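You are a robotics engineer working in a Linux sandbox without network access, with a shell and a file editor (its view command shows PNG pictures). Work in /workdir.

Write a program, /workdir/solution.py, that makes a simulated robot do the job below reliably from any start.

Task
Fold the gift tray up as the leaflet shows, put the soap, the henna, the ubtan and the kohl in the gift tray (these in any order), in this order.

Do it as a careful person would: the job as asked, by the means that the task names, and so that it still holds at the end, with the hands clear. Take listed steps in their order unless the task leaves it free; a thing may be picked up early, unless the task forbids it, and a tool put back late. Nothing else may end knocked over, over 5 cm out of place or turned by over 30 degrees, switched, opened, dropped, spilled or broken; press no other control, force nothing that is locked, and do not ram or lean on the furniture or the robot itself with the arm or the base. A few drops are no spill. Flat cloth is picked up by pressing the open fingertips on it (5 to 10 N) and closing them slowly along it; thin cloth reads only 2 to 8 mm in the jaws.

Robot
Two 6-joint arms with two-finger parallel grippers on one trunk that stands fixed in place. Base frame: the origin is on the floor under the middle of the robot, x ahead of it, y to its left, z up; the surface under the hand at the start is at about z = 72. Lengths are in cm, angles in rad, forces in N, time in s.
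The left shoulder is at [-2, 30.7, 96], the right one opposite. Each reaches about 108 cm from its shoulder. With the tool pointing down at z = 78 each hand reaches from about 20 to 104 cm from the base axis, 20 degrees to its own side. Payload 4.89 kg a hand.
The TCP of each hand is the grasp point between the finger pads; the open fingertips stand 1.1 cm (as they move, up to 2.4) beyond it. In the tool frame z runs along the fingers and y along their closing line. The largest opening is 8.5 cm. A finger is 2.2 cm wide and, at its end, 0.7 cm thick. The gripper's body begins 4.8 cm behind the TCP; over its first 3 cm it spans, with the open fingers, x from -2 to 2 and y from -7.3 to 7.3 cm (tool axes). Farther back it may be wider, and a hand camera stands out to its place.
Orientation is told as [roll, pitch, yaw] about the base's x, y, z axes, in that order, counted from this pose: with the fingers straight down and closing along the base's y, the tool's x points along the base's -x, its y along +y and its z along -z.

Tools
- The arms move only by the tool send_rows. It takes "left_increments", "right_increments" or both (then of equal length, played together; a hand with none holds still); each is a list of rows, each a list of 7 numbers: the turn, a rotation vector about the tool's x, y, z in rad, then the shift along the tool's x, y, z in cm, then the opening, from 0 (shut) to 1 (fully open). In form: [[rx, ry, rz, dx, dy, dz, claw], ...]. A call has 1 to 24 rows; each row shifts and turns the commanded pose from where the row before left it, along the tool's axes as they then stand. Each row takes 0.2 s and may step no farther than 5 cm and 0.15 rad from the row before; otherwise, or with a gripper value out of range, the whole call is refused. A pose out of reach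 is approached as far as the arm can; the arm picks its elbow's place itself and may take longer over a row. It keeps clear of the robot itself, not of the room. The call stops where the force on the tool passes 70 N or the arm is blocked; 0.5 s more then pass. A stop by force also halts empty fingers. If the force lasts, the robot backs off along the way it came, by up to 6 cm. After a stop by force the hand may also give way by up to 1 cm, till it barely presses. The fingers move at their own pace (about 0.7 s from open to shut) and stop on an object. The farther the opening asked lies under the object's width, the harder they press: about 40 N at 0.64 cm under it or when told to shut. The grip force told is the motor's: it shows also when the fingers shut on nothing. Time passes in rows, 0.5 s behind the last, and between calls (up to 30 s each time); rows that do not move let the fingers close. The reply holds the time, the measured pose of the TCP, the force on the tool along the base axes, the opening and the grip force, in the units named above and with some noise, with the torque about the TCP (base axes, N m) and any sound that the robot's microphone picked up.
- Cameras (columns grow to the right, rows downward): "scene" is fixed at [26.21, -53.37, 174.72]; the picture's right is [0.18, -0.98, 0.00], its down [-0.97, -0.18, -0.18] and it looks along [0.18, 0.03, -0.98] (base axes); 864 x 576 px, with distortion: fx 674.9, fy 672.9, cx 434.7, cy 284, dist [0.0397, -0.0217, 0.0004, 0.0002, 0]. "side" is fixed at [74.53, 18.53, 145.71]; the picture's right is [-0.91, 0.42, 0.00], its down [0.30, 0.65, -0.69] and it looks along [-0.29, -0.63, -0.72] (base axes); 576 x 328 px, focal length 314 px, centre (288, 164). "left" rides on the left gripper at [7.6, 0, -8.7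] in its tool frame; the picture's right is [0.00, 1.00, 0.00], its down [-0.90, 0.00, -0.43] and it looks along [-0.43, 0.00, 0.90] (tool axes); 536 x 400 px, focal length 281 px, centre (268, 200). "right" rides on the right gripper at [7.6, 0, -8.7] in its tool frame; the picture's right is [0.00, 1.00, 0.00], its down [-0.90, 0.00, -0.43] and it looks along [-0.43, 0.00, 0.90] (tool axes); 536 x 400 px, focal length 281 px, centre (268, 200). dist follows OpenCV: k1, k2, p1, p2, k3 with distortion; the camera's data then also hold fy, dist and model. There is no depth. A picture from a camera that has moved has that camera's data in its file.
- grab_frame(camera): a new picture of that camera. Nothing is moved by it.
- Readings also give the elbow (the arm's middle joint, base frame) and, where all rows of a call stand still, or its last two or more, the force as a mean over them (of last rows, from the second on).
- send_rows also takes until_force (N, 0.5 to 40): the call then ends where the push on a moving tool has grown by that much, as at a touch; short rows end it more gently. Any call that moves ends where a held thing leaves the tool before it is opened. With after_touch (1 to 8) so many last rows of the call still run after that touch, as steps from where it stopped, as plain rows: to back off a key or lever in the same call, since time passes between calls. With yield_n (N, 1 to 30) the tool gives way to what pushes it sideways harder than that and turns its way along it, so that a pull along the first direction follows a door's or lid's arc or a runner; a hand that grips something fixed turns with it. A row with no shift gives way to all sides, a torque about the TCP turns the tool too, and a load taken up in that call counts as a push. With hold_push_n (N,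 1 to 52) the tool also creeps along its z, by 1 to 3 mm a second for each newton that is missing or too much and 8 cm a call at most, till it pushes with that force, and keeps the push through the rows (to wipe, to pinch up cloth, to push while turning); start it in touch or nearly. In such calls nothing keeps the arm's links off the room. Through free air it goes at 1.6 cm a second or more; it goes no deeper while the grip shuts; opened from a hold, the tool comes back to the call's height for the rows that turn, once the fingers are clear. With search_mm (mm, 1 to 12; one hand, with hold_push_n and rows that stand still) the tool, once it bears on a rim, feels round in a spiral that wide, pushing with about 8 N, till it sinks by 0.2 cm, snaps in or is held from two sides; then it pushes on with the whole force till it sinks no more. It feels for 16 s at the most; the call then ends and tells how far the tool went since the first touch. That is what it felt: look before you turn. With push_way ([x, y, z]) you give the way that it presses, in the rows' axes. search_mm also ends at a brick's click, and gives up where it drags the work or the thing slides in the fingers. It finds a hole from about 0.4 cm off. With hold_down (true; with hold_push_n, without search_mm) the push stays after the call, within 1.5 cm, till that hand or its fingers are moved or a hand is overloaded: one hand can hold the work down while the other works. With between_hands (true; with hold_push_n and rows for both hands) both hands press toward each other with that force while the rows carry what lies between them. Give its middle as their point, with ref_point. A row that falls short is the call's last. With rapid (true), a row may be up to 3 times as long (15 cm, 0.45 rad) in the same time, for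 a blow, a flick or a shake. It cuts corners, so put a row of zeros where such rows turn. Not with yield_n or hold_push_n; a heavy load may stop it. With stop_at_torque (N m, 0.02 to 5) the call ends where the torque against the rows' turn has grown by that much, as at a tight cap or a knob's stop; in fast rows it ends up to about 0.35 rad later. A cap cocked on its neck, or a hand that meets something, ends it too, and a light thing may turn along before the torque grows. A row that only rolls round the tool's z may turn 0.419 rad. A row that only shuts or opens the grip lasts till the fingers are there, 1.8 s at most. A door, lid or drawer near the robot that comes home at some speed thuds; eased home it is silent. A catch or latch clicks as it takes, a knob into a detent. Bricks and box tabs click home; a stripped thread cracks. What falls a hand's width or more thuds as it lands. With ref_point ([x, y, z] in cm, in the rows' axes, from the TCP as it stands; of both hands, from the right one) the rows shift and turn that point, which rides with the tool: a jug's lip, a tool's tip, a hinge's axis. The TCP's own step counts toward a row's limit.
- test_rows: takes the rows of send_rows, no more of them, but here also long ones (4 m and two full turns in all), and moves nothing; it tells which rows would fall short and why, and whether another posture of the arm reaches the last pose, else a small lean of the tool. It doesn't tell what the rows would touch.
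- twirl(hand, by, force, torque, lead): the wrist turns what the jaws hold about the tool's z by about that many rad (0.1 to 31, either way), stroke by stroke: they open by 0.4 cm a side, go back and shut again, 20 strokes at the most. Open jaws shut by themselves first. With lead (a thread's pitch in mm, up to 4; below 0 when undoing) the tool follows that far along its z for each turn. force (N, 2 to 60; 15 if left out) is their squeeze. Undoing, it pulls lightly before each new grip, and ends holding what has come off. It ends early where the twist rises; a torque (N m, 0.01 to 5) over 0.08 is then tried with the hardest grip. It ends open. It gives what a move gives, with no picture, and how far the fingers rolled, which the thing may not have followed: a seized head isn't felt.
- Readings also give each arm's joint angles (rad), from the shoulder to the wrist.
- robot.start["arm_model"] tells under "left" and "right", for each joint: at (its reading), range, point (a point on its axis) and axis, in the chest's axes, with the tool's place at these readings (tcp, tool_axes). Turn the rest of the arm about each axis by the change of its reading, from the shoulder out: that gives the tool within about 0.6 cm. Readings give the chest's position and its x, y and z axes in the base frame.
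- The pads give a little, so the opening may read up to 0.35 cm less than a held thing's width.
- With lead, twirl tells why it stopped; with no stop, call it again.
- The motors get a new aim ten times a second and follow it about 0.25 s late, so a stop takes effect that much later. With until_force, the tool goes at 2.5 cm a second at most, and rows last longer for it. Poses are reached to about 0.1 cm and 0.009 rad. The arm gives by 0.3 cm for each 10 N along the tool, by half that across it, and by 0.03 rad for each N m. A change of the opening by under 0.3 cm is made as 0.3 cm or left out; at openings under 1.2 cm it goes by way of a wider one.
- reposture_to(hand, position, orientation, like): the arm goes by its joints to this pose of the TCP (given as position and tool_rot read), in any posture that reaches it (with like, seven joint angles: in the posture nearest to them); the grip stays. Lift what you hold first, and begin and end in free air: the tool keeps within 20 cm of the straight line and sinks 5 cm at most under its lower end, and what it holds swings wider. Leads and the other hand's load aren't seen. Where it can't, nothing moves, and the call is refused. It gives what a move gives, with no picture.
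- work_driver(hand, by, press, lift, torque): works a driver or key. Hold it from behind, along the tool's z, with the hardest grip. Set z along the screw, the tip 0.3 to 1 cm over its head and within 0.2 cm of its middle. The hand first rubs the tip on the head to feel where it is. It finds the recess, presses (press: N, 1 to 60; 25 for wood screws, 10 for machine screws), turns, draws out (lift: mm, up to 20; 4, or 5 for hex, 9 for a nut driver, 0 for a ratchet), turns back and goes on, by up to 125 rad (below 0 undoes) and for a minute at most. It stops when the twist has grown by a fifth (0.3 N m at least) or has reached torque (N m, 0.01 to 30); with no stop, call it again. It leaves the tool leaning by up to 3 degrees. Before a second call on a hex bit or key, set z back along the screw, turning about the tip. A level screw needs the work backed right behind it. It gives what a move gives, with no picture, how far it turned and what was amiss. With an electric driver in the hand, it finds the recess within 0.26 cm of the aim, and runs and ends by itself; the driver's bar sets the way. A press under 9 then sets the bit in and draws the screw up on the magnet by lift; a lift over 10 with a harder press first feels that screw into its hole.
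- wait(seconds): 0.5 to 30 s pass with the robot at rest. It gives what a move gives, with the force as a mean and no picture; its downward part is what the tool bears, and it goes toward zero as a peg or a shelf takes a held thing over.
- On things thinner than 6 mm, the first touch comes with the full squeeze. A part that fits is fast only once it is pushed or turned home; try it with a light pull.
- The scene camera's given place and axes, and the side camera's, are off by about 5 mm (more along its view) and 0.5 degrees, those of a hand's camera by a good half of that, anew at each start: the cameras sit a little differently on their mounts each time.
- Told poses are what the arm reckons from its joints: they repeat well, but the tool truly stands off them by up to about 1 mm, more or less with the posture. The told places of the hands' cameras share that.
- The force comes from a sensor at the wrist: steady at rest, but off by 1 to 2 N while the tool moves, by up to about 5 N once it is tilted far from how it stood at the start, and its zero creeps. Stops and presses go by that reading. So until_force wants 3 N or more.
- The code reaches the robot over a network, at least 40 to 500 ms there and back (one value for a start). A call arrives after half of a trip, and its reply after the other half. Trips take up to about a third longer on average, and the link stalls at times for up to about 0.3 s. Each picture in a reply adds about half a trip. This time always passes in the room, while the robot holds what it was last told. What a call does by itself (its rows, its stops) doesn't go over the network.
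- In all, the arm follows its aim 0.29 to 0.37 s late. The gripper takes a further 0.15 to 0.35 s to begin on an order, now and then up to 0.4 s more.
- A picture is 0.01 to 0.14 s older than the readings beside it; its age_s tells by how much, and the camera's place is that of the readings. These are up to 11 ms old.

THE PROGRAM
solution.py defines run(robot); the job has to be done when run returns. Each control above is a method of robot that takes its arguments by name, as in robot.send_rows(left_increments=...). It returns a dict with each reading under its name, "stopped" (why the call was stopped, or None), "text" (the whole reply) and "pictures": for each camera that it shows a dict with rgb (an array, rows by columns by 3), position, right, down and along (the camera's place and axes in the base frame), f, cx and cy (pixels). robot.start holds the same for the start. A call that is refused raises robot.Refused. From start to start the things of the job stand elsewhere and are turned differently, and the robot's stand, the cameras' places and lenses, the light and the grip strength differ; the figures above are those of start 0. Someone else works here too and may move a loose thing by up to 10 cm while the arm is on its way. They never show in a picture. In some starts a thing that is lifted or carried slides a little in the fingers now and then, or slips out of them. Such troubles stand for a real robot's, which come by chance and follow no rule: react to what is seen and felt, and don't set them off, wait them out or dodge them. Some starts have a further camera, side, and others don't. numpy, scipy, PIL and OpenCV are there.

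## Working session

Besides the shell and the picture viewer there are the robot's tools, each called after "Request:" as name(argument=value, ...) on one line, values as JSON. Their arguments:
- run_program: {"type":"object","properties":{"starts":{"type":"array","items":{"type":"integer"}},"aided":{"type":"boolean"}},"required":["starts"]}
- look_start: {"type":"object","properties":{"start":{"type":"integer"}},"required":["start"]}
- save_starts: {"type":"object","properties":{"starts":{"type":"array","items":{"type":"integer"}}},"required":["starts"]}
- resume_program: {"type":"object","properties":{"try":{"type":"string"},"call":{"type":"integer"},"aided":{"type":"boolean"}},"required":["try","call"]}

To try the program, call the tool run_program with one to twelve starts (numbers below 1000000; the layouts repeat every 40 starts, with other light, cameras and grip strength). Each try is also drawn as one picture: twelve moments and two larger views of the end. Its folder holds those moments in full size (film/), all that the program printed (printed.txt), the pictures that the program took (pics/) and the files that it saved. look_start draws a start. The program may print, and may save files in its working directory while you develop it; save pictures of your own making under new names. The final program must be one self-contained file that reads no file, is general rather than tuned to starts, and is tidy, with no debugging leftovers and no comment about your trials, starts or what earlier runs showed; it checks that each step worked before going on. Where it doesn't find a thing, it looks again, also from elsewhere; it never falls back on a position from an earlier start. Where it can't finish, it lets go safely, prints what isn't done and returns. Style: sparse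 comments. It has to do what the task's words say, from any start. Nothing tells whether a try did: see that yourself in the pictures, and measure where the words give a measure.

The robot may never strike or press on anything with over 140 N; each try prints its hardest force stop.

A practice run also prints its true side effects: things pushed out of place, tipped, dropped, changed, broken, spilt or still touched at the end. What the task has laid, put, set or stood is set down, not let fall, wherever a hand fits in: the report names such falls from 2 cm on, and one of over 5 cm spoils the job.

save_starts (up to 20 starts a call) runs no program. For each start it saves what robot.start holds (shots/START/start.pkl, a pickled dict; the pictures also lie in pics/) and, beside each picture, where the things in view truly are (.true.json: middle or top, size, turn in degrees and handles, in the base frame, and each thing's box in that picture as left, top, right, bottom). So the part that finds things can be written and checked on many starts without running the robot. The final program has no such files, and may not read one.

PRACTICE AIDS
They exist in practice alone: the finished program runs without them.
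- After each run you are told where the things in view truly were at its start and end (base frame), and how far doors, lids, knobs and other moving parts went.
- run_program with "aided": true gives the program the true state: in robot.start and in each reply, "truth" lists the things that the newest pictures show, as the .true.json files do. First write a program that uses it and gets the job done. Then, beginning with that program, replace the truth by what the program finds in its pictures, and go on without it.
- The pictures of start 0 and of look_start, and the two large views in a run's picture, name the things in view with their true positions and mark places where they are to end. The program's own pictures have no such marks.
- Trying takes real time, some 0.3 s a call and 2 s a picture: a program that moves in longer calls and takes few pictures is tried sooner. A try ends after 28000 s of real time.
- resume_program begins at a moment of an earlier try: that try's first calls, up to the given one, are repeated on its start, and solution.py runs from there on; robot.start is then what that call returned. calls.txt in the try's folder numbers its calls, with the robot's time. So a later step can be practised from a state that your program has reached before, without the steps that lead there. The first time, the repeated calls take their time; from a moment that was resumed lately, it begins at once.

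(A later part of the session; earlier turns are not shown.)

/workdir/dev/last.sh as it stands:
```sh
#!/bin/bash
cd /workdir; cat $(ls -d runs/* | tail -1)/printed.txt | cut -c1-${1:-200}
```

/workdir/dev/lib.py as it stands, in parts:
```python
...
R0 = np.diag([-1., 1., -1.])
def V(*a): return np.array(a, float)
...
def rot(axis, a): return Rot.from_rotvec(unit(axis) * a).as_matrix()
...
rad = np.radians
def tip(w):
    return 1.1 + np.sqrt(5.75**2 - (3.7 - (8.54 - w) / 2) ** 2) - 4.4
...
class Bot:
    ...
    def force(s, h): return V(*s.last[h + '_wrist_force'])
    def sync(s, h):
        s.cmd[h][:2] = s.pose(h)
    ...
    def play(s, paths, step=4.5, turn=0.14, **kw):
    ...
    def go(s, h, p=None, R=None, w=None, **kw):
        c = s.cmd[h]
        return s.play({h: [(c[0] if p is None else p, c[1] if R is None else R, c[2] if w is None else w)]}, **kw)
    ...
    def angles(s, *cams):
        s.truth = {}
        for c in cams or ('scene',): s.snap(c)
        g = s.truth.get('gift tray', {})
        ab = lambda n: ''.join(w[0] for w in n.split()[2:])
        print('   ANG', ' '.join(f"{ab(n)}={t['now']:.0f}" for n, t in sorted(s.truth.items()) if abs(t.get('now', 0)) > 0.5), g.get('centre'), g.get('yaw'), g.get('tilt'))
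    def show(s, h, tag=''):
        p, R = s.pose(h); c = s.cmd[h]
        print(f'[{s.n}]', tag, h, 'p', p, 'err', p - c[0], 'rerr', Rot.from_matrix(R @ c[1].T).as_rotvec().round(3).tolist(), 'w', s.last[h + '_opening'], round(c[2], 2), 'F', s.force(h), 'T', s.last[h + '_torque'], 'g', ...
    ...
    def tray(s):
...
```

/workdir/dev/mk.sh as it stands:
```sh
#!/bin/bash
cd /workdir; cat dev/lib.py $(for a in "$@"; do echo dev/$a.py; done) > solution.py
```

```bash
cd /workdir && cat dev/lib.py dev/f1.py dev/e8.py dev/vis.py
```

```text
import numpy as np, cv2, pickle
from scipy.spatial.transform import Rotation as Rot
from PIL import Image
np.set_printoptions(precision=2, suppress=True, linewidth=200)
R0 = np.diag([-1., 1., -1.])
def V(*a): return np.array(a, float)
def unit(v): return np.asarray(v, float) / np.linalg.norm(v)
def rot(axis, a): return Rot.from_rotvec(unit(axis) * a).as_matrix()
X, Y, Z = np.eye(3)
rad = np.radians
def tip(w):
    return 1.1 + np.sqrt(5.75**2 - (3.7 - (8.54 - w) / 2) ** 2) - 4.4
def frame(z, y):
    z = unit(z); y = unit(y - z * (y @ z)); return np.column_stack([np.cross(y, z), y, z])

class Bot:
    def __init__(s, robot):
        s.r = robot; s.last = robot.start; s.cmd = {}; s.truth = {}; s.n = 0
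        s.take(robot.start)
        if 'left_position' not in s.last: s.take(robot.wait(seconds=0.5))
        for h in ('left', 'right'):
            s.cmd[h] = [*s.pose(h), min(8.5, s.last[h + '_opening'])]
    def take(s, rep):
        for t in rep.get('truth') or []:
            s.truth[t['name']] = t
        if 'left_position' in rep: s.last = rep
        extra = rep.get('text', '').split('chest axes')[-1].split('\n')[1:]
        if extra and not rep.get('stopped') and 'picture' not in extra[0]: print('   TXT', ' '.join(extra)[:250])
        return rep
    def pose(s, h):
        return V(*s.last[h + '_position']), Rot.from_euler('xyz', s.last[h + '_tool_rot']).as_matrix() @ R0
    def force(s, h): return V(*s.last[h + '_wrist_force'])
    def sync(s, h):
        s.cmd[h][:2] = s.pose(h)
    def rows(s, paths, step=4.5, turn=0.14):
        n = max(len(p) for p in paths.values())
        out = {h: [] for h in paths}; poses = {h: [] for h in paths}
        cur = {h: list(s.cmd[h]) for h in paths}
        for i in range(n):
            tg = {h: p[min(i, len(p) - 1)] for h, p in paths.items()}
            k = 1
            rv = {}
            for h in paths:
                rv[h] = Rot.from_matrix(cur[h][1].T @ tg[h][1]).as_rotvec()
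                k = max(k, int(np.ceil(np.linalg.norm(tg[h][0] - cur[h][0]) / step)), int(np.ceil(np.linalg.norm(rv[h]) / turn)))
            for h in paths:
                p, R, w = cur[h]; d = (tg[h][0] - p) / k; dR = Rot.from_rotvec(rv[h] / k).as_matrix()
                for j in range(1, k + 1):
                    wj = w + (tg[h][2] - w) * j / k
                    out[h].append([*map(float, rv[h] / k), *map(float, R.T @ d), float(np.clip(wj / 8.5, 0, 1))])
                    p = p + d; R = R @ dR
                    poses[h].append([p, R, wj])
                cur[h] = [p, R, tg[h][2]]
        return out, poses
    def play(s, paths, step=4.5, turn=0.14, **kw):
        out, poses = s.rows(paths, step, turn)
        n = len(next(iter(out.values())))
        for i in range(0, n, 24):
            rep = s.take(s.r.send_rows(**{h + '_increments': out[h][i:i + 24] for h in out}, **kw)); s.n += 1
            for h in out: s.cmd[h] = list(poses[h][min(i + 24, n) - 1])
            if rep['stopped']:
                if 'until_force' not in kw: print('  ', rep['stopped'][:90])
                for h in out: s.sync(h)
                break
        return rep
    def go(s, h, p=None, R=None, w=None, **kw):
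        c = s.cmd[h]
        return s.play({h: [(c[0] if p is None else p, c[1] if R is None else R, c[2] if w is None else w)]}, **kw)
    def snap(s, cam, name=None):
        rep = s.take(s.r.grab_frame(camera=cam)); s.n += 1
        return rep['pictures'][cam]
    def angles(s, *cams):
        s.truth = {}
        for c in cams or ('scene',): s.snap(c)
        g = s.truth.get('gift tray', {})
        ab = lambda n: ''.join(w[0] for w in n.split()[2:])
        print('   ANG', ' '.join(f"{ab(n)}={t['now']:.0f}" for n, t in sorted(s.truth.items()) if abs(t.get('now', 0)) > 0.5), g.get('centre'), g.get('yaw'), g.get('tilt'))
    def show(s, h, tag=''):
        p, R = s.pose(h); c = s.cmd[h]
        print(f'[{s.n}]', tag, h, 'p', p, 'err', p - c[0], 'rerr', Rot.from_matrix(R @ c[1].T).as_rotvec().round(3).tolist(), 'w', s.last[h + '_opening'], round(c[2], 2), 'F', s.force(h), 'T', s.last[h + '_torque'], 'g', s.last[h + '_finger_force'])
    def rest(s, t=0.5):
        s.n += 1
        return s.take(s.r.wait(seconds=t))
    def tray(s):
        g = s.truth['gift tray']
        A, B = [V(0, 0)], [V(*g['centre'][:2])]
        for n, q in (('front wall', (0, -6.65)), ('back wall', (0, 6.65)), ('left outer wall', (-10.83, 0)), ('right outer wall', (10.83, 0))):
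            if 'gift tray ' + n in s.truth: A.append(V(*q)); B.append(V(*s.truth['gift tray ' + n]['pivot'][:2]))
        A, B = np.array(A), np.array(B); a, c = A - A.mean(0), B - B.mean(0); y0 = rad(g['yaw'])
        y = np.arctan2((a[:, 0] * c[:, 1] - a[:, 1] * c[:, 0]).sum() + 35 * np.sin(y0), (a * c).sum() + 35 * np.cos(y0))
        T = rot(Z, y); o = B.mean(0) - T[:2, :2] @ A.mean(0)
        return V(*o, 72), T
    def ang(s, name, *cams):
        for c in cams:
            s.truth.pop('gift tray ' + name, None); s.snap(c)
            if 'gift tray ' + name in s.truth: return s.truth['gift tray ' + name]['now']
BASE = {'left': V(6, 42, 96), 'right': V(6, -42, 96)}
def ik(h, p, R, flip=1):
    """joint angles and link points (shoulder, elbow, wrist1, wrist2, wrist3) or None"""
    m = 1 if h == 'right' else -1
    M = V(1, m, 1)
    z = R[:, 2] * M; x = R[:, 0] * M
    W = (p - BASE[h]) * M - 24.2 * z
    rho = np.hypot(W[0], W[1])
    if rho < 14: return None
    q1 = np.arctan2(W[1], W[0]) - np.arcsin(13.4 / rho)
    r = V(np.cos(q1), np.sin(q1), 0); n = V(-r[1], r[0], 0)
    d = np.cross(z, n); sn = np.linalg.norm(d); d = flip * d / sn
    w1 = W - 10 * d - 13.4 * n
    L = np.linalg.norm(w1); c = (L * L - 42.5**2 - 39.2**2) / (2 * 42.5 * 39.2)
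    if abs(c) > 1: return None
    q4 = np.arccos(c); q2 = np.arctan2(w1 @ r, w1[2]) - np.arctan2(39.2 * np.sin(q4), 42.5 + 39.2 * c)
    phi = np.arctan2(-d[2], d @ r)
    q5 = (q2 + q4 - phi + 1.3) % (2 * np.pi) - 1.3
    q6 = flip * np.arccos(z @ n)
    q7 = np.arctan2(x @ np.cross(z, -d), x @ -d)
    el = 42.5 * (r * np.sin(q2) + Z * np.cos(q2))
    return V(q1, q2, 0, q4, q5, q6, q7), np.array([13.8 * n, el + 13.8 * n, el, w1, W - 10 * d, W]) * M + BASE[h]
class Fold:
    def __init__(s, b):
        s.b = b; s.update()
    def update(s):
        o, T = s.b.tray()
        s.flip = T[1, 0] > 0
        if s.flip: T = T @ rot(Z, np.pi)
        s.o, s.T = o, T
    def pose(s, h, x, y, z, lean=0, w=0, roll=0):
        side = 1 if h == 'right' else -1
        R = s.T @ rot(X, rad(roll)) @ rot(Y, side * rad(lean)) @ frame(-Z, -side * Y)
        return (s.o + s.T @ V(x, y, z) - R[:, 2] * tip(w), R, w)
    def at(s, h):
        p, R = s.b.pose(h)
        return s.T.T @ (p + R[:, 2] * tip(s.b.last[h + '_opening']) - s.o)
    def log(s, h, tag, *cams):
        g = 'left' if h == 'right' else 'right'
        print(f'[{s.b.n}]', tag, 'tip', s.at(h), 'err', s.T.T @ (s.b.pose(h)[0] - s.b.cmd[h][0]), 'F', (s.T.T @ s.b.force(h)).round(1), 'w', s.b.last[h + '_opening'], '| other', s.at(g).round(1), (s.T.T @ s.b.force(g)).round(1))
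        if cams: s.b.angles(*cams)
    def hold(s, h, x, y=0, lean=38, n=38):
        b = s.b
        b.play({h: [s.pose(h, x, y, 12, lean), s.pose(h, x, y, 1.2, lean)]}); b.sync(h)
        b.play({h: [b.cmd[h]] * 6}, hold_push_n=n, hold_down=True, push_way=(b.cmd[h][1].T @ -Z).tolist()); b.sync(h)
        s.log(h, 'hold')
    def pad(s, h, q, out, back, w=8.5):
        """pose that puts the tip of the pad facing -out at q, leaning back by `back` degrees"""
        side = 1 if h == 'right' else -1
        e = out * np.cos(rad(back)) - Z * np.sin(rad(back)); z = -Z * np.cos(rad(back)) - out * np.sin(rad(back))
        R = frame(z, e)
        if R[:, 0] @ V(side, -0.5, 0) < 0: R = frame(z, -e)
        return (s.o + s.T @ (q - e * w / 2 - z * tip(w)), s.T @ R, w)
    def table(s, h, P):
        b = s.b
        b.play({h: [P(12), P(0.8)]}); b.sync(h)
        b.play({h: [P(-0.6)]}, step=0.2, until_force=3)
        return b.cmd[h][0][2] - P(0)[0][2] - 0.1
    def wall(s, h, sy, over=160):
        b = s.b; side = 1 if h == 'right' else -1
        P = lambda y, z, back=2.8: s.pad(h, V(side, sy * y, z), sy * Y, back)
        z0 = s.table(h, lambda z: P(13.7, z))
        def arc(t, dr=0):
            r = 6.33 - np.interp(t, [0, 12, 30, 60, 90], [0.55, 0.8, 0.8, 0.6, 0.4]) + dr
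            return P(6.65 + r * np.cos(rad(t)) + 0.15 * np.sin(rad(t)), z0 + r * np.sin(rad(t)) + 0.15 * (1 - np.cos(rad(t))))
        b.play({h: [P(13.7, z0), arc(0)]}, step=0.2); s.log(h, 'in')
        b.play({h: [arc(a) for a in np.linspace(0, 100, 21)]}); s.log(h, 'up')
        Q = lambda y, z: s.pose(h, 4 * side, sy * (y + 0.75), z)
        def arc2(t, r=5.0): return Q(6.65 + r * np.cos(rad(t)) + 0.15 * np.sin(rad(t)), 0.15 + r * np.sin(rad(t)) - 0.15 * np.cos(rad(t)))
        b.play({h: [arc(a) for a in np.linspace(100, 65, 5)] + [arc(62, 1.5), Q(12, 9), Q(13.5, 9), Q(13.5, 9), Q(13.5, 9), Q(13.5, 3.2)]})
        b.angles(h)
        b.play({h: [Q(11.5, 3.2), Q(10, 3.9), Q(8.5, 4.4)] + [arc2(a) for a in np.linspace(95, over, 10)]}, step=1); s.log(h, 'over', h)
        b.play({h: [arc2(a) for a in np.linspace(over, 80, 8)] + [Q(9, 5), Q(9, 12)]}); b.angles(h); s.update()
    def ear(s, h, sy, over=175):
        b = s.b; side = 1 if h == 'right' else -1
        def arc(t, z=3.8, r=4.3):
            c, n = np.cos(rad(t)), np.sin(rad(t))
            return s.pose(h, side * (10.48 + r * c + 1.4 * n), sy * (6.65 - r * n + 1.4 * c), z)
        b.play({h: [arc(-65, 12), arc(-65)]})
        b.play({h: [arc(a) for a in np.linspace(-55, over, 22)]}); s.log(h, 'ear', h)
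        b.play({h: [arc(a) for a in np.linspace(over, 95, 7)] + [arc(95, 12)]}); b.angles(h); s.update()
    def release(s, h):
        b = s.b; b.sync(h); b.go(h, b.cmd[h][0] + Z * 11)
        b.play({h: [s.pose(h, 9 if h == 'right' else -9, 0, 13, 10)]})
    def end1(s, h):
        b = s.b; side = 1 if h == 'right' else -1
        P = lambda x, z, lean=0: s.pose(h, side * (10.83 + x + 1.1), 0, z, lean)
        z0 = s.table(h, lambda z: P(14, z))
        def arc(t, dr=0):
            r = 13.2 - np.interp(t, [0, 10, 30, 90], [0.35, 0.5, 0.5, 0.45]) + dr
            return P(r * np.cos(rad(t)) + 0.15 * np.sin(rad(t)), z0 + r * np.sin(rad(t)) + 0.15 * (1 - np.cos(rad(t))))
        b.play({h: [P(14, z0), arc(0)]}, step=0.2); s.log(h, 'in')
        t0 = 0
        for t in (5, 15, 40, 75):
            b.play({h: [arc(a) for a in np.linspace(t0, t, 8)]}); t0 = t; s.log(h, t, h)
        b.play({h: [arc(a) for a in np.linspace(75, 50, 4)] + [arc(48, 2)]}); s.log(h, 'off', h)
def run(robot):
    b = Bot(robot); f = Fold(b)
    b.play({'left': [f.pose('left', -15, 0, 22)], 'right': [f.pose('right', 15, 0, 22)]}); b.sync('left'); b.sync('right')
    f.hold('left', -2.5)
    f.wall('right', -1, 150)
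    f.wall('right', 1, 162)
    f.ear('right', -1, 165)
    f.ear('right', 1, 180)
    f.end1('right')
    b.angles('scene', 'side')
import numpy as np, cv2, pickle, json
def project(c, P):
    d = np.asarray(P, float) - np.asarray(c['position'])
    z = d @ np.asarray(c['along']); zz = np.where(z > 1e-3, z, np.nan)
    x = d @ np.asarray(c['right']) / zz; y = d @ np.asarray(c['down']) / zz
    if c.get('dist') is not None:
        k1, k2, p1, p2, k3 = c['dist']; r = x * x + y * y
        r = np.where(r < 1.5, r, np.nan)
        g = 1 + r * (k1 + r * (k2 + r * k3))
        x, y = x * g + 2 * p1 * x * y + p2 * (r + 2 * x * x), y * g + p1 * (r + 2 * y * y) + 2 * p2 * x * y
    return np.stack([c['f'] * x + c['cx'], c.get('fy', c['f']) * y + c['cy']], -1)
def ortho(c, xs, ys, z=72.):
    Xg, Yg = np.meshgrid(xs, ys, indexing='ij')
    uv = np.nan_to_num(project(c, np.stack([Xg, Yg, np.full_like(Xg, z)], -1)), nan=-9).astype(np.float32) - 0.5
    return cv2.remap(c['rgb'], uv[..., 0], uv[..., 1], cv2.INTER_LINEAR)
def load(s):
    d = pickle.load(open(f'/workdir/shots/{s}/start.pkl', 'rb')); T = {}
    for c in d['pictures']:
        for t in json.load(open(f'/workdir/shots/{s}/pics/000_{c}.true.json'))['things']: T[t['name']] = t
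    return d, T
```

View /workdir/start0/pics/000_scene.png

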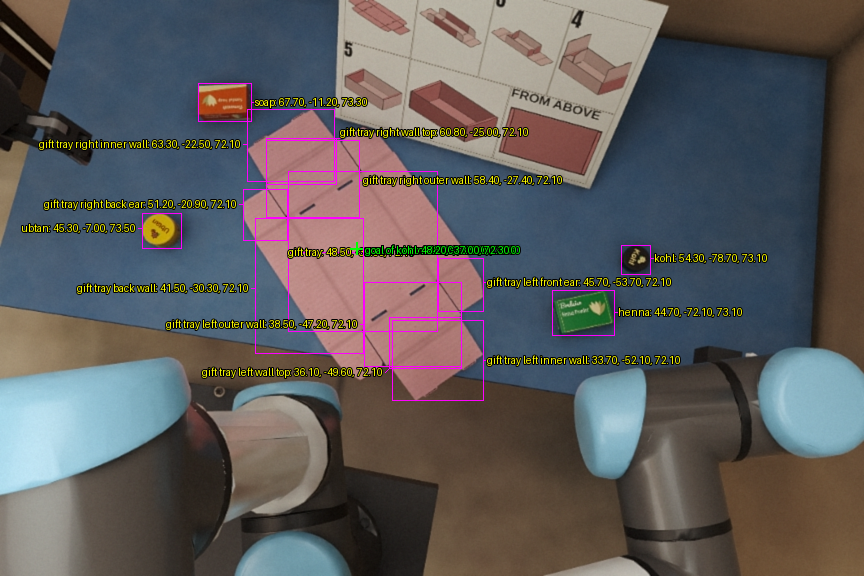

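```bash
cd /workdir && ls runs runs/017* shots/13 shots/13/pics pics && cat shots/13/pics/000_scene.true.json | head -c 6000
```

```text
pics:
blank.png
leaf.png
m.png
mont0.png
mont1.png
mont2.png
tops.png

runs:
003_start13
004_start13
005_start13
006_start13
007_start13
008_start13
009_start13
010_start13
011_start13
012_start13
013_start13
014_start13
015_start13
016_start13
017_start13

runs/017_start13:
calls.txt
film
film.png
pics
printed.txt
solution.py

shots/13:
pics
start.pkl

shots/13/pics:
000_left.json
000_left.png
000_left.true.json
000_right.json
000_right.png
000_right.true.json
000_scene.json
000_scene.png
000_scene.true.json
000_side.json
000_side.png
000_side.true.json
{"time_s": 0.0, "things": [{"name": "gift tray", "centre": [59.5, -19.4, 72.1], "size": [21.6, 13.3, 0.3], "yaw": -51.0, "tilt": 0, "foot_top_z": [72.0, 72.3], "box": [372, 283, 543, 411]}, {"name": "soap", "centre": [32.0, 5.9, 73.3], "size": [7.5, 4.8, 2.6], "yaw": -109.0, "tilt": 0, "foot_top_z": [72.0, 74.6], "box": [172, 426, 242, 492]}, {"name": "gift tray inside", "top": [59.8, -19.1, 72.3], "size": [17.2, 10.6], "yaw": -51.0}, {"name": "henna", "centre": [69.1, -45.8, 73.1], "size": [8.0, 5.0, 2.2], "yaw": -159.0, "tilt": 0, "foot_top_z": [72.0, 74.2], "box": [631, 318, 671, 377]}, {"name": "ubtan", "centre": [53.8, 25.0, 73.5], "size": [4.8, 4.8, 3.0], "yaw": -159.0, "tilt": 0, "foot_top_z": [72.0, 75.0], "box": [141, 254, 180, 291]}, {"name": "kohl", "centre": [91.5, -38.4, 73.1], "size": [4.0, 4.0, 2.2], "yaw": 4.0, "tilt": 0, "foot_top_z": [72.0, 74.2], "box": [631, 188, 660, 215]}, {"name": "gift tray left back ear", "centre": [58.7, -2.8, 72.1], "handles": [[56.8, -1.1, 72.1]], "moves": "turns", "axis": [0.78, 0.62, 0.0], "pivot": [60.7, -5.0, 72.1], "now": 0.0, "shut_open":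 [90.0, 0.0], "box": [324, 287, 373, 333]}, {"name": "gift tray left wall top", "centre": [48.6, -5.7, 72.1], "moves": "turns", "axis": [0.78, 0.62, 0.0], "pivot": [48.8, -6.0, 72.1], "now": 0.0, "shut_open": [90.0, 0.0], "box": [325, 338, 352, 423]}, {"name": "gift tray left inner wall", "centre": [46.5, -3.0, 72.1], "handles": [[45.0, -1.2, 72.1]], "moves": "turns", "axis": [0.78, 0.62, 0.0], "pivot": [48.4, -5.5, 72.1], "now": 0.0, "shut_open": [90.0, 0.0], "box": [284, 339, 348, 434]}, {"name": "gift tray left outer wall", "centre": [50.8, -8.4, 72.1], "moves": "turns", "axis": [0.78, 0.62, 0.0], "pivot": [52.8, -10.9, 72.1], "now": 0.0, "shut_open": [90.0, 0.0], "box": [328, 324, 397, 424]}, {"name": "gift tray back wall", "centre": [67.2, -13.3, 72.1], "moves": "turns", "axis": [0.62, -0.78, 0.0], "pivot": [64.7, -15.2, 72.1], "now": 0.0, "shut_open": [90.0, 0.0], "box": [362, 248, 510, 324]}, {"name": "leaflet", "centre": [86.2, -11.5, 85.3], "size": [42.0, 19.3, 26.5], "yaw": -57.0, "tilt": 0, "foot_top_z": [72.0, 98.5], "box": [307, 11, 625, 256]}, {"name": "gift tray right front ear", "centre": [60.3, -36.0, 72.1], "handles": [[62.2, -37.6, 72.1]], "moves": "turns", "axis": [-0.78, -0.62, 0.0], "pivot": [58.3, -33.7, 72.1], "now": 0.0, "shut_open": [90.0, 0.0], "box": [542, 357, 594, 407]}, {"name": "gift tray right wall top", "centre": [70.4, -33.1, 72.1], "moves": "turns", "axis": [-0.78, -0.62, 0.0], "pivot": [70.2, -32.8, 72.1], "now": 0.0, "shut_open": [90.0, 0.0], "box": [553, 273, 588, 352]}, {"name": "gift tray right inner wall", "centre": [72.5, -35.7, 72.1], "handles": [[74.0, -37.6, 72.1]], "moves": "turns", "axis": [-0.78, -0.62, 0.0], "pivot": [70.6, -33.3, 72.1], "now": 0.0, "shut_open": [90.0, 0.0], "box": [557, 264, 626, 350]}, {"name": "gift tray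 right outer wall", "centre": [68.2, -30.3, 72.1], "moves": "turns", "axis": [-0.78, -0.62, 0.0], "pivot": [66.3, -27.9, 72.1], "now": 0.0, "shut_open": [90.0, 0.0], "box": [512, 271, 585, 366]}]}
```

View /workdir/pics/leaf.png

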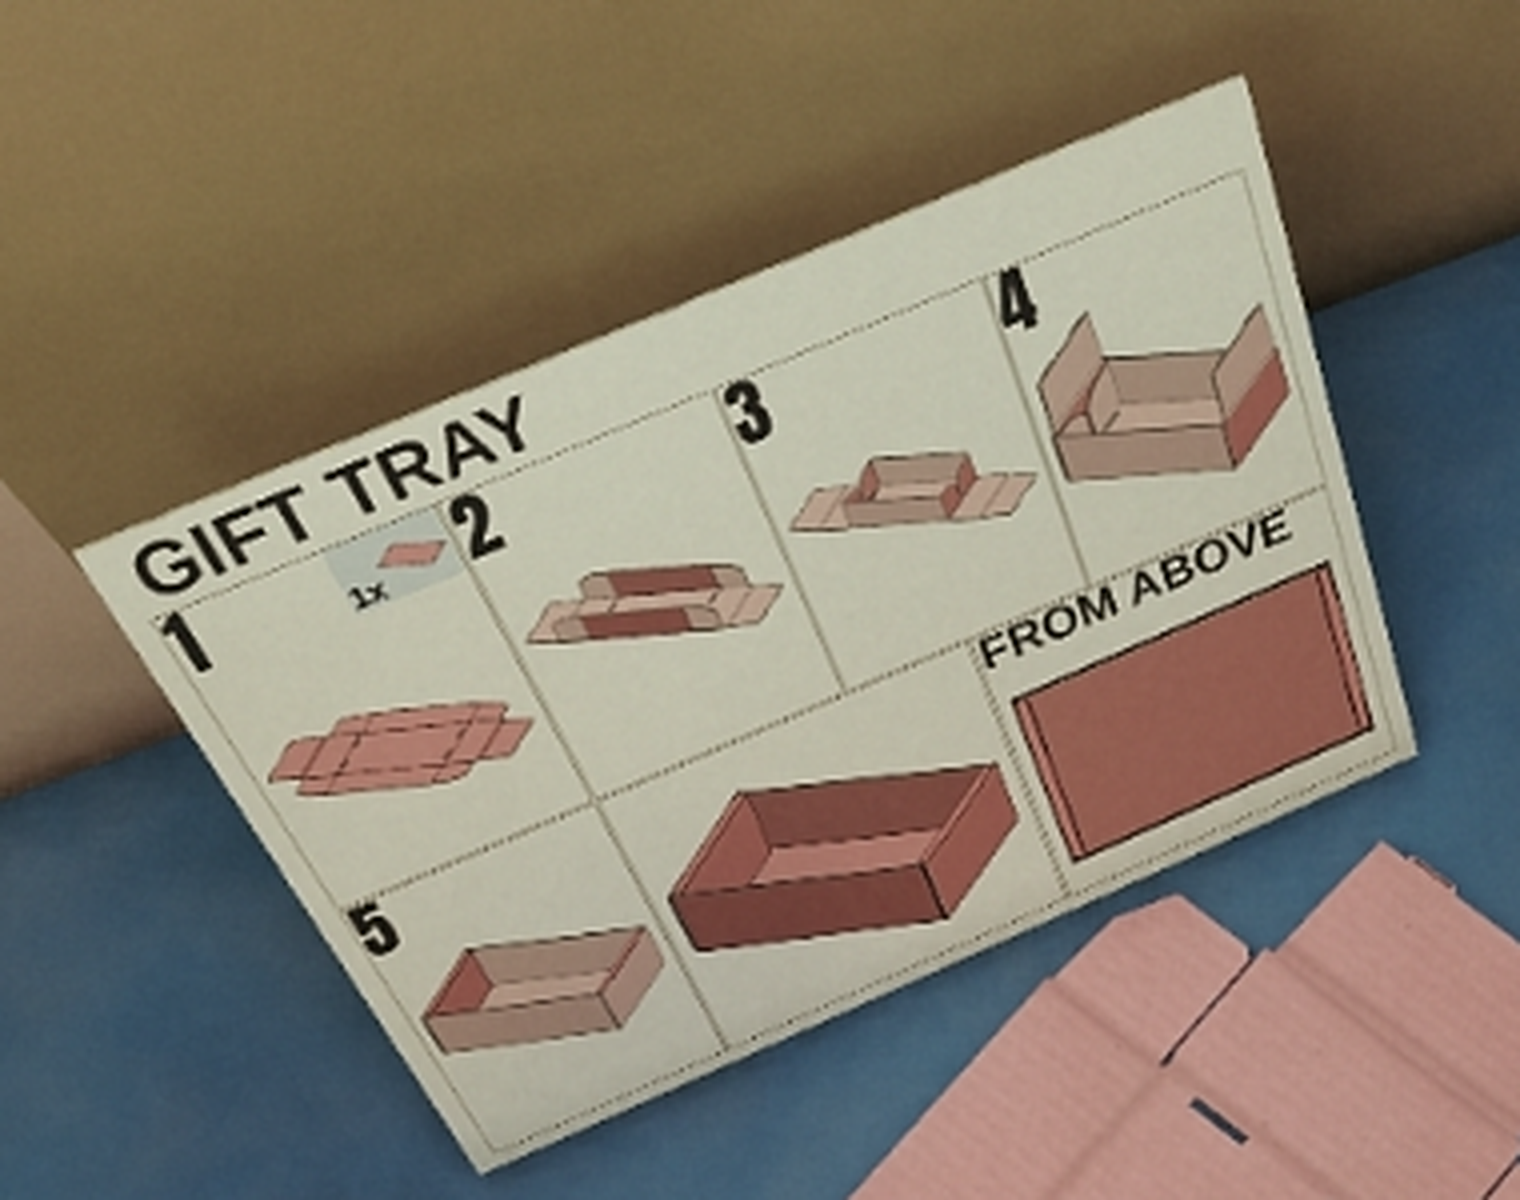

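View /workdir/runs/017_start13/film.png

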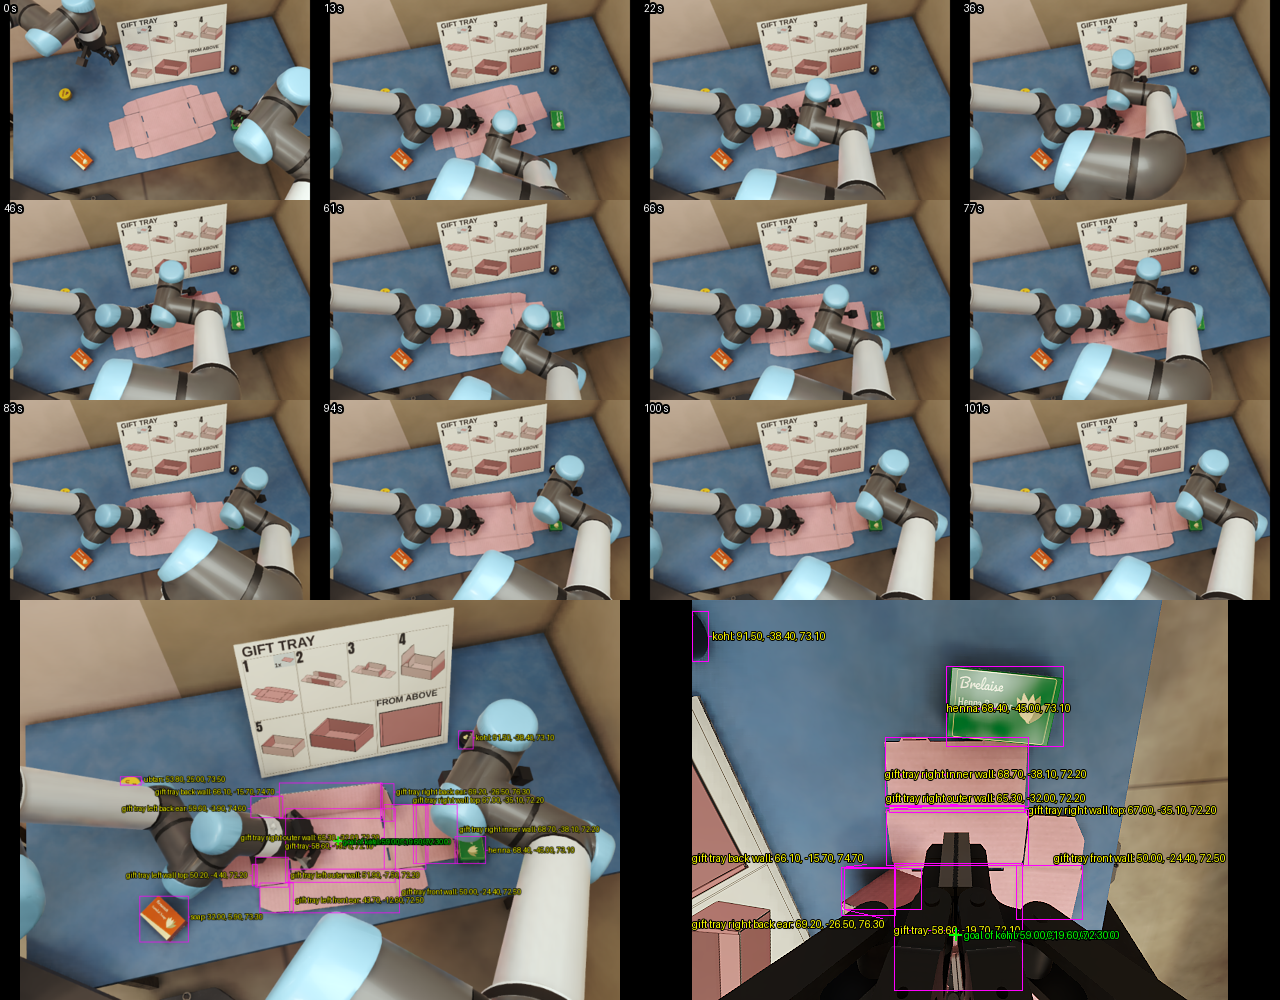

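```bash
cd /workdir && dev/last.sh; echo; cat runs/016_start13/printed.txt | cut -c1-200; cat dev/e7.py
```

```text
[3] hold tip [-2.52 -0.05  0.84] err [0. 0. 0.] F [-6.1 -1.5 37. ] w 0.0 | other [14.9 -0.  22.1] [ 0.2 -0.1 -0.1]
[6] in tip [ 0.98 -8.53  0.17] err [-0.02 -0.33 -0.01] F [  0.9 -12.9   3.9] w 8.55 | other [-2.5 -0.   0.8] [-6.  -1.  38.8]
[7] up tip [ 1.04 -1.47  6.08] err [ 0.04  0.06 -0.11] F [-0.1 -0.2 -0.2] w 8.52 | other [-2.5  0.1  0.8] [-5.7  2.4 38.4]
   ANG fw=6 [59.8, -19.2, 72.1] -51.0 0
[10] over tip [ 4.05 -3.03  2.66] err [ 0.06  0.12 -0.12] F [-0.2 -0.1  0. ] w 0.0 | other [-2.5  0.1  0.8] [-5.7  2.4 38.7]
   ANG fw=6 [59.8, -19.2, 72.1] -51.0 0
   ANG fw=6 [59.8, -19.3, 72.1] -51.0 0
[16] in tip [1.07 8.56 0.24] err [0.07 0.36 0.12] F [ 0.  12.   0.5] w 8.55 | other [-2.6 -0.3  0.8] [-4.4  0.9 38.5]
[17] up tip [1.   1.77 6.56] err [-0.01  0.23  0.42] F [-1.5  3.4  7.6] w 8.55 | other [-2.6 -0.4  0.8] [-5.6 -1.5 38.4]
   ANG bw=45 fw=6 [59.6, -19.4, 72.1] -52.0 0
[20] over tip [4.2  3.73 3.86] err [0.2  0.99 2.02] F [ 0.1 23.8 35.7] w 0.0 | other [-2.6 -0.9  0.8] [ -2.3 -17.6  35.8]
   ANG bw=117 fw=6 [58.5, -19.9, 72.1] -60.0 0
   ANG bw=62 fw=6 [58.6, -19.8, 72.1] -61.0 0
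[25] ear tip [ 6.67 -4.2   3.95] err [-0.02 -0.    0.15] F [ 0.1  0.3 -0.3] w 0.0 | other [-2.3  0.2  0.8] [-4.4 -8.6 39. ]
   ANG bw=62 fw=6 [58.6, -19.8, 72.1] -61.0 0
   ANG bw=62 fw=6 [58.6, -19.8, 72.1] -61.0 0
[30] ear tip [6.12 5.17 3.82] err [-0.07 -0.06  0.02] F [-0.1 -0.5 -0.2] w 0.0 | other [-2.3  0.2  0.8] [-3.9 -8.8 39.5]
   ANG bw=53 fw=6 rbe=152 [58.6, -19.8, 72.1] -61.0 0
   ANG bw=53 fw=6 rbe=80 [58.6, -19.8, 72.1] -61.0 0
   stopped in row 7 (right hand): the force on the tool passed its limit at 89 N (the reading
   TXT stops so far: 1, the hardest at 89 N
[36] in tip [24.87 -0.1   2.18] err [ 0.09 -0.1   0.08] F [1.6 0.6 2.9] w 0.0 | other [-2.3  0.2  0.9] [1.3 0.3 0.4]
   TXT stops so far: 1, the hardest at 89 N
[37] 5 tip [24.65 -0.03  3.22] err [-0.02 -0.03  0.01] F [-0.   0.1 -0.4] w 0.0 | other [-2.3  0.2  0.9] [1.2 0.9 0.8]
   ANG bw=53 fw=6 rbe=80 [58.6, -19.7, 72.1] -61.0 0
   TXT stops so far: 1, the hardest at 89 N
[39] 15 tip [24.29 -0.01  5.42] err [ 0.06 -0.01  0.03] F [-0.3  0.1 -0.3] w 0.0 | other [-2.3  0.2  0.9] [0.9 0.5 0.8]
   ANG bw=53 fw=6 rbe=80 [58.6, -19.7, 72.1] -61.0 0
   TXT stops so far: 1, the hardest at 89 N
[41] 40 tip [21.77 -0.04 10.3 ] err [ 0.01 -0.04 -0.  ] F [ 0.1  0.4 -0.5] w 0.0 | other [-2.3  0.2  0.9] [0.6 0.3 0.9]
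   ANG bw=53 fw=6 rbe=80 [58.6, -19.7, 72.1] -61.0 0
   TXT stops so far: 1, the hardest at 89 N
[43] 75 tip [15.43 -0.02 14.56] err [ 0.05 -0.01  0.05] F [-0.1 -0.  -0.2] w 0.0 | other [-2.3  0.2  0.9] [0.9 0.5 0.3]
   ANG bw=53 fw=6 rbe=80 [58.6, -19.7, 72.1] -61.0 0
   TXT stops so far: 1, the hardest at 89 N
[45] off tip [21.91 -0.04 13.11] err [ 0.03 -0.04  0.02] F [-0.7  0.2 -0.1] w 0.0 | other [-2.3  0.2  0.9] [0.8 0.4 1.3]
   ANG bw=53 fw=6 rbe=80 [58.6, -19.7, 72.1] -61.0 0
   ANG bw=53 fw=6 rbe=80 [58.6, -19.7, 72.1] -61.0 0

[3] hold tip [-2.44  0.07  0.84] err [0. 0. 0.] F [-6.4 -1.6 38.7] w 0.0 | other [14.9 -0.  22.1] [-0.   0.1 -0.3]
   stopped in row 7 (right hand): the force on the tool changed by as muc
[6] in tip [ 1.05 -8.58  0.18] err [ 0.05 -0.39  0.05] F [  0.7 -10.3   3.4] w 8.55 | other [-2.4  0.1  0.8] [-6.  -1.4 38.3]
[7] 5 tip [ 1.09 -8.48  0.47] err [ 0.09 -0.4  -0.16] F [  1.8 -11.4  -1.1] w 8.55 | other [-2.4  0.1  0.8] [-5.9 -0.2 38.2]
   ANG fw=2 [59.6, -19.4, 72.1] -51.0 0
[9] 12 tip [ 1.08 -8.35  1.16] err [ 0.08 -0.49 -0.12] F [  3.5 -13.8  -1.5] w 8.55 | other [-2.4  0.1  0.8] [-5.7  0.2 38.3]
   ANG fw=9 [59.7, -19.4, 72.1] -51.0 0
[11] 20 tip [ 1.1  -8.06  1.87] err [ 0.11 -0.44 -0.15] F [  3.1 -12.   -1.8] w 8.55 | other [-2.4  0.2  0.8] [-6.2  1.6 38.4]
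   ANG fw=15 [59.8, -19.3, 72.1] -51.0 0
[13] 30 tip [ 1.1  -7.72  2.74] err [ 0.1  -0.52 -0.13] F [  2.  -15.1   1.1] w 8.55 | other [-2.4  0.2  0.8] [-6.3  2.4 38.2]
   ANG fw=23 [59.8, -19.3, 72.1] -51.0 0
[15] 45 tip [ 1.1  -6.88  4.06] err [ 0.11 -0.55  0.08] F [  2.4 -14.7   5.9] w 8.55 | other [-2.4  0.3  0.9] [-5.5  2.2 37.6]
   ANG fw=38 [59.8, -19.3, 72.1] -51.0 0
[17] 65 tip [ 1.11 -5.22  5.49] err [ 0.11 -0.43  0.52] F [  2.  -14.9  15.8] w 8.55 | other [-2.4  0.3  0.9] [-5.3  2.6 37.5]
   ANG fw=58 [59.8, -19.3, 72.1] -51.0 0
[19] 85 tip [ 1.09 -3.3   6.24] err [ 0.1  -0.28  1.08] F [ -1.8 -10.5  28.5] w 8.55 | other [-2.4  0.3  0.9] [-4.9  2.4 37.4]
   ANG fw=77 [59.8, -19.3, 72.1] -51.0 0
def run(robot):
    b = Bot(robot)
    h = 'right'
    for zi, phi0, sq, phis in [(-0.6, -2, 0.7, [0, 1.5, 3, 4.5, 6, 8, 10, 13, 16, 20])]:
        o, T = b.tray(); u = -T[:, 1]
        ysign = 1 if np.cross(u, -Z)[0] < 0 else -1
        def pose(yi, zi, w, phi):
            e = u * np.cos(phi) + Z * np.sin(phi); z = u * np.sin(phi) - Z * np.cos(phi)
            zi = zi + max(0, 0.4 * np.sin(phi))
            return (o + u * yi + Z * zi + e * w / 2 - z * tip(w), frame(z, e * ysign), w)
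        def log(tag):
            b.rest(); F = b.force(h); p, R = b.pose(h); w = b.last[h + '_opening']; g = b.last[h + '_finger_force']; M = V(*b.last[h + '_torque']) @ np.cross(u, Z)
            e = R[:, 1] * ysign
            to = p + e * w / 2 + R[:, 2] * tip(w) - o; ti = to - e * w
            an = b.ang('front wall', 'right'); d = (b.tray()[0] - o) @ u
            print(f'{tag} ang {an} shift {d:.2f} out {to@u:.2f},{to[2]:.2f} in {ti@u:.2f},{ti[2]:.2f} Fu {F@u:.1f} Fz {F[2]:.1f} M {M:.2f} w {w} g {g}')
            return an
        yi = 5.0
        b.play({h: [pose(yi, 8, 8.4, 0), pose(yi, 1.0, 8.4, rad(phi0))]})
        b.play({h: [pose(yi, zi, 8.4, rad(phi0))]}, step=0.3); log('press')
        w = 12.98 - yi - sq
        b.play({h: [pose(yi, zi, w, rad(phi0))]}, step=0.1); log('squeeze')
        for phi in phis:
            b.play({h: [pose(yi, zi, w, rad(phi))]}, step=0.3, turn=0.02)
            if log(phi) < phi - 4: break
```

```bash
cd /workdir && cat > dev/f2.py <<'EOF'
SIDE = {'left': -1, 'right': 1}
def cs(t): return np.cos(rad(t)), np.sin(rad(t))
class Fold:
    def __init__(s, b):
        s.b = b
        if 'gift tray' not in b.truth: b.angles('left', 'right')
        s.update(); s.z0 = 0.0
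    def update(s):
        o, T = s.b.tray()
        if T[1, 0] > 0: T = T @ rot(Z, np.pi)
        s.o, s.T = o, T
    def pose(s, x, y, z, cam=-90, w=0, lx=0, ly=0):
        R = s.T @ rot(X, -rad(ly)) @ rot(Y, rad(lx)) @ rot(Z, rad(cam + 180)) @ R0
        return (s.o + s.T @ V(x, y, z + s.z0) - R[:, 2] * tip(w), R, w)
    def at(s, h):
        p, R = s.b.pose(h)
        return s.T.T @ (p + R[:, 2] * tip(s.b.last[h + '_opening']) - s.o) - Z * s.z0
    def log(s, h, tag, *cams):
        g = 'left' if h == 'right' else 'right'
        print(f'[{s.b.n}]', tag, 'tip', s.at(h), 'err', s.T.T @ (s.b.pose(h)[0] - s.b.cmd[h][0]), 'F', (s.T.T @ s.b.force(h)).round(1), 'w', s.b.last[h + '_opening'], s.b.last[h + '_finger_force'], '| o', s.at(g).round(1), (s.T.T @ s.b.force(g)).round(0))
        if cams: s.b.angles(*cams)
    def hold(s, h, x, lean=30, n=38):
        b = s.b; k = SIDE[h]; P = lambda z: s.pose(k * x, 0, z, -90 + k * 90, lx=k * lean)
        b.play({h: [P(13), P(1.2)]}); b.sync(h)
        b.play({h: [b.cmd[h]] * 6}, hold_push_n=n, hold_down=True, push_way=(b.cmd[h][1].T @ -Z).tolist()); b.sync(h)
        s.log(h, 'hold')
    def release(s, h):
        b = s.b; b.sync(h); b.go(h, b.cmd[h][0] + Z * 12)
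        b.play({h: [s.pose(SIDE[h] * 14, 0, 14)]})
    def table(s, h, P):
        b = s.b
        b.play({h: [P(12), P(0.8)]}); b.sync(h)
        b.play({h: [P(-0.6)]}, step=0.2, until_force=3); s.log(h, 'touch')
        s.z0 += b.cmd[h][0][2] - P(0)[0][2]; print('z0', s.z0)
    def wall(s, h, sy, over=160):
        b = s.b; k = SIDE[h]
        P = lambda u, z: s.pose(2.5 * k, sy * (6.65 + u + 1.1), z)
        s.table(h, lambda z: P(7.1, z))
        def arc(t, dr=0):
            r = 6.33 - np.interp(t, [0, 12, 45, 90], [0.55, 0.75, 0.75, 1.4]) + dr; c, n = cs(t)
            return P(r * c + 0.15 * n, r * n + 0.15 * (1 - c) - 0.1)
        for i in range(3):
            b.play({h: [P(7.1, -0.1), arc(0), arc(0)] + [arc(a) for a in np.linspace(0, 30, 11)]}, step=0.25); s.log(h, 'up', h)
            held = np.linalg.norm(b.force(h)) > 2.5
            b.play({h: [arc(22), arc(15), arc(15, 1.5), P(7.1, 0.1)]}, step=0.5); s.log(h, 'off', h)
            if held: break
        b.play({h: [arc(a) for a in np.linspace(2, 50, 11)]}, step=0.5); s.log(h, 50, h)
        b.play({h: [arc(a) for a in np.linspace(50, 120, 11)]}); s.log(h, 120, h)
        b.play({h: [arc(a) for a in np.linspace(120, over, 8)]}); s.log(h, over, h)
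        b.play({h: [arc(a) for a in np.linspace(over, 80, 8)] + [P(2, 5), P(2, 12)]}); b.angles(h); s.update()
    def ear(s, h, sy, over=165):
        b = s.b; k = SIDE[h]
        def arc(t, z=None, r=4.3):
            c, n = cs(t); z = z or np.interp(t, [100, 150], [4.5, 2.5])
            off = 1.1 * abs(c) + 1.0 * abs(n) + 0.15
            return s.pose(k * (10.48 + r * c + off * n), sy * (6.65 - r * n + off * c), z, ly=-sy * np.interp(t, [100, 150], [0, 8]))
        b.play({h: [arc(-65, 12), arc(-65)]})
        b.play({h: [arc(a) for a in np.linspace(-55, 90, 12)]}); s.log(h, 'ear', h)
        b.play({h: [arc(a) for a in np.linspace(90, over, 10)]}); s.log(h, 'ear', h)
        b.play({h: [arc(a) for a in np.linspace(over, 80, 7)] + [arc(80, 12)]}); b.angles(h); s.update()
def shift(b, h, name, d):
    t = b.truth[name]; c = V(*t['centre']); a = (t['yaw'] + 90) % 180 - 90
    R = rot(Z, rad(a)) @ R0; w = t['size'][1]; p = V(c[0], c[1], 72.5 + tip(w))
    b.play({h: [(p + Z * 12, R, 8.5), (p, R, 8.5)]}); b.go(h, w=w - 0.4); b.show(h, 'grip')
    b.play({h: [(p + Z * 3, R, w - 0.4), (p + d + Z * 3, R, w - 0.4), (p + d, R, w - 0.4)]}); b.go(h, w=8.5); b.go(h, p + d + Z * 15)
EOF
cat > dev/e9.py <<'EOF'
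def run(robot):
    b = Bot(robot); f = Fold(b)
    shift(b, 'right', 'henna', V(8, -9, 0))
    b.play({'left': [f.pose(-15, 0, 22, -180)], 'right': [f.pose(15, 0, 22)]}); b.sync('left'); b.sync('right')
    f.hold('left', 2.5)
    f.wall('right', -1, 160)
    f.wall('right', 1, 165)
    f.ear('right', -1, 160)
    f.ear('right', 1, 170)
    b.angles('scene', 'side')
EOF
dev/mk.sh f2 e9
```

```text
(no output)
```

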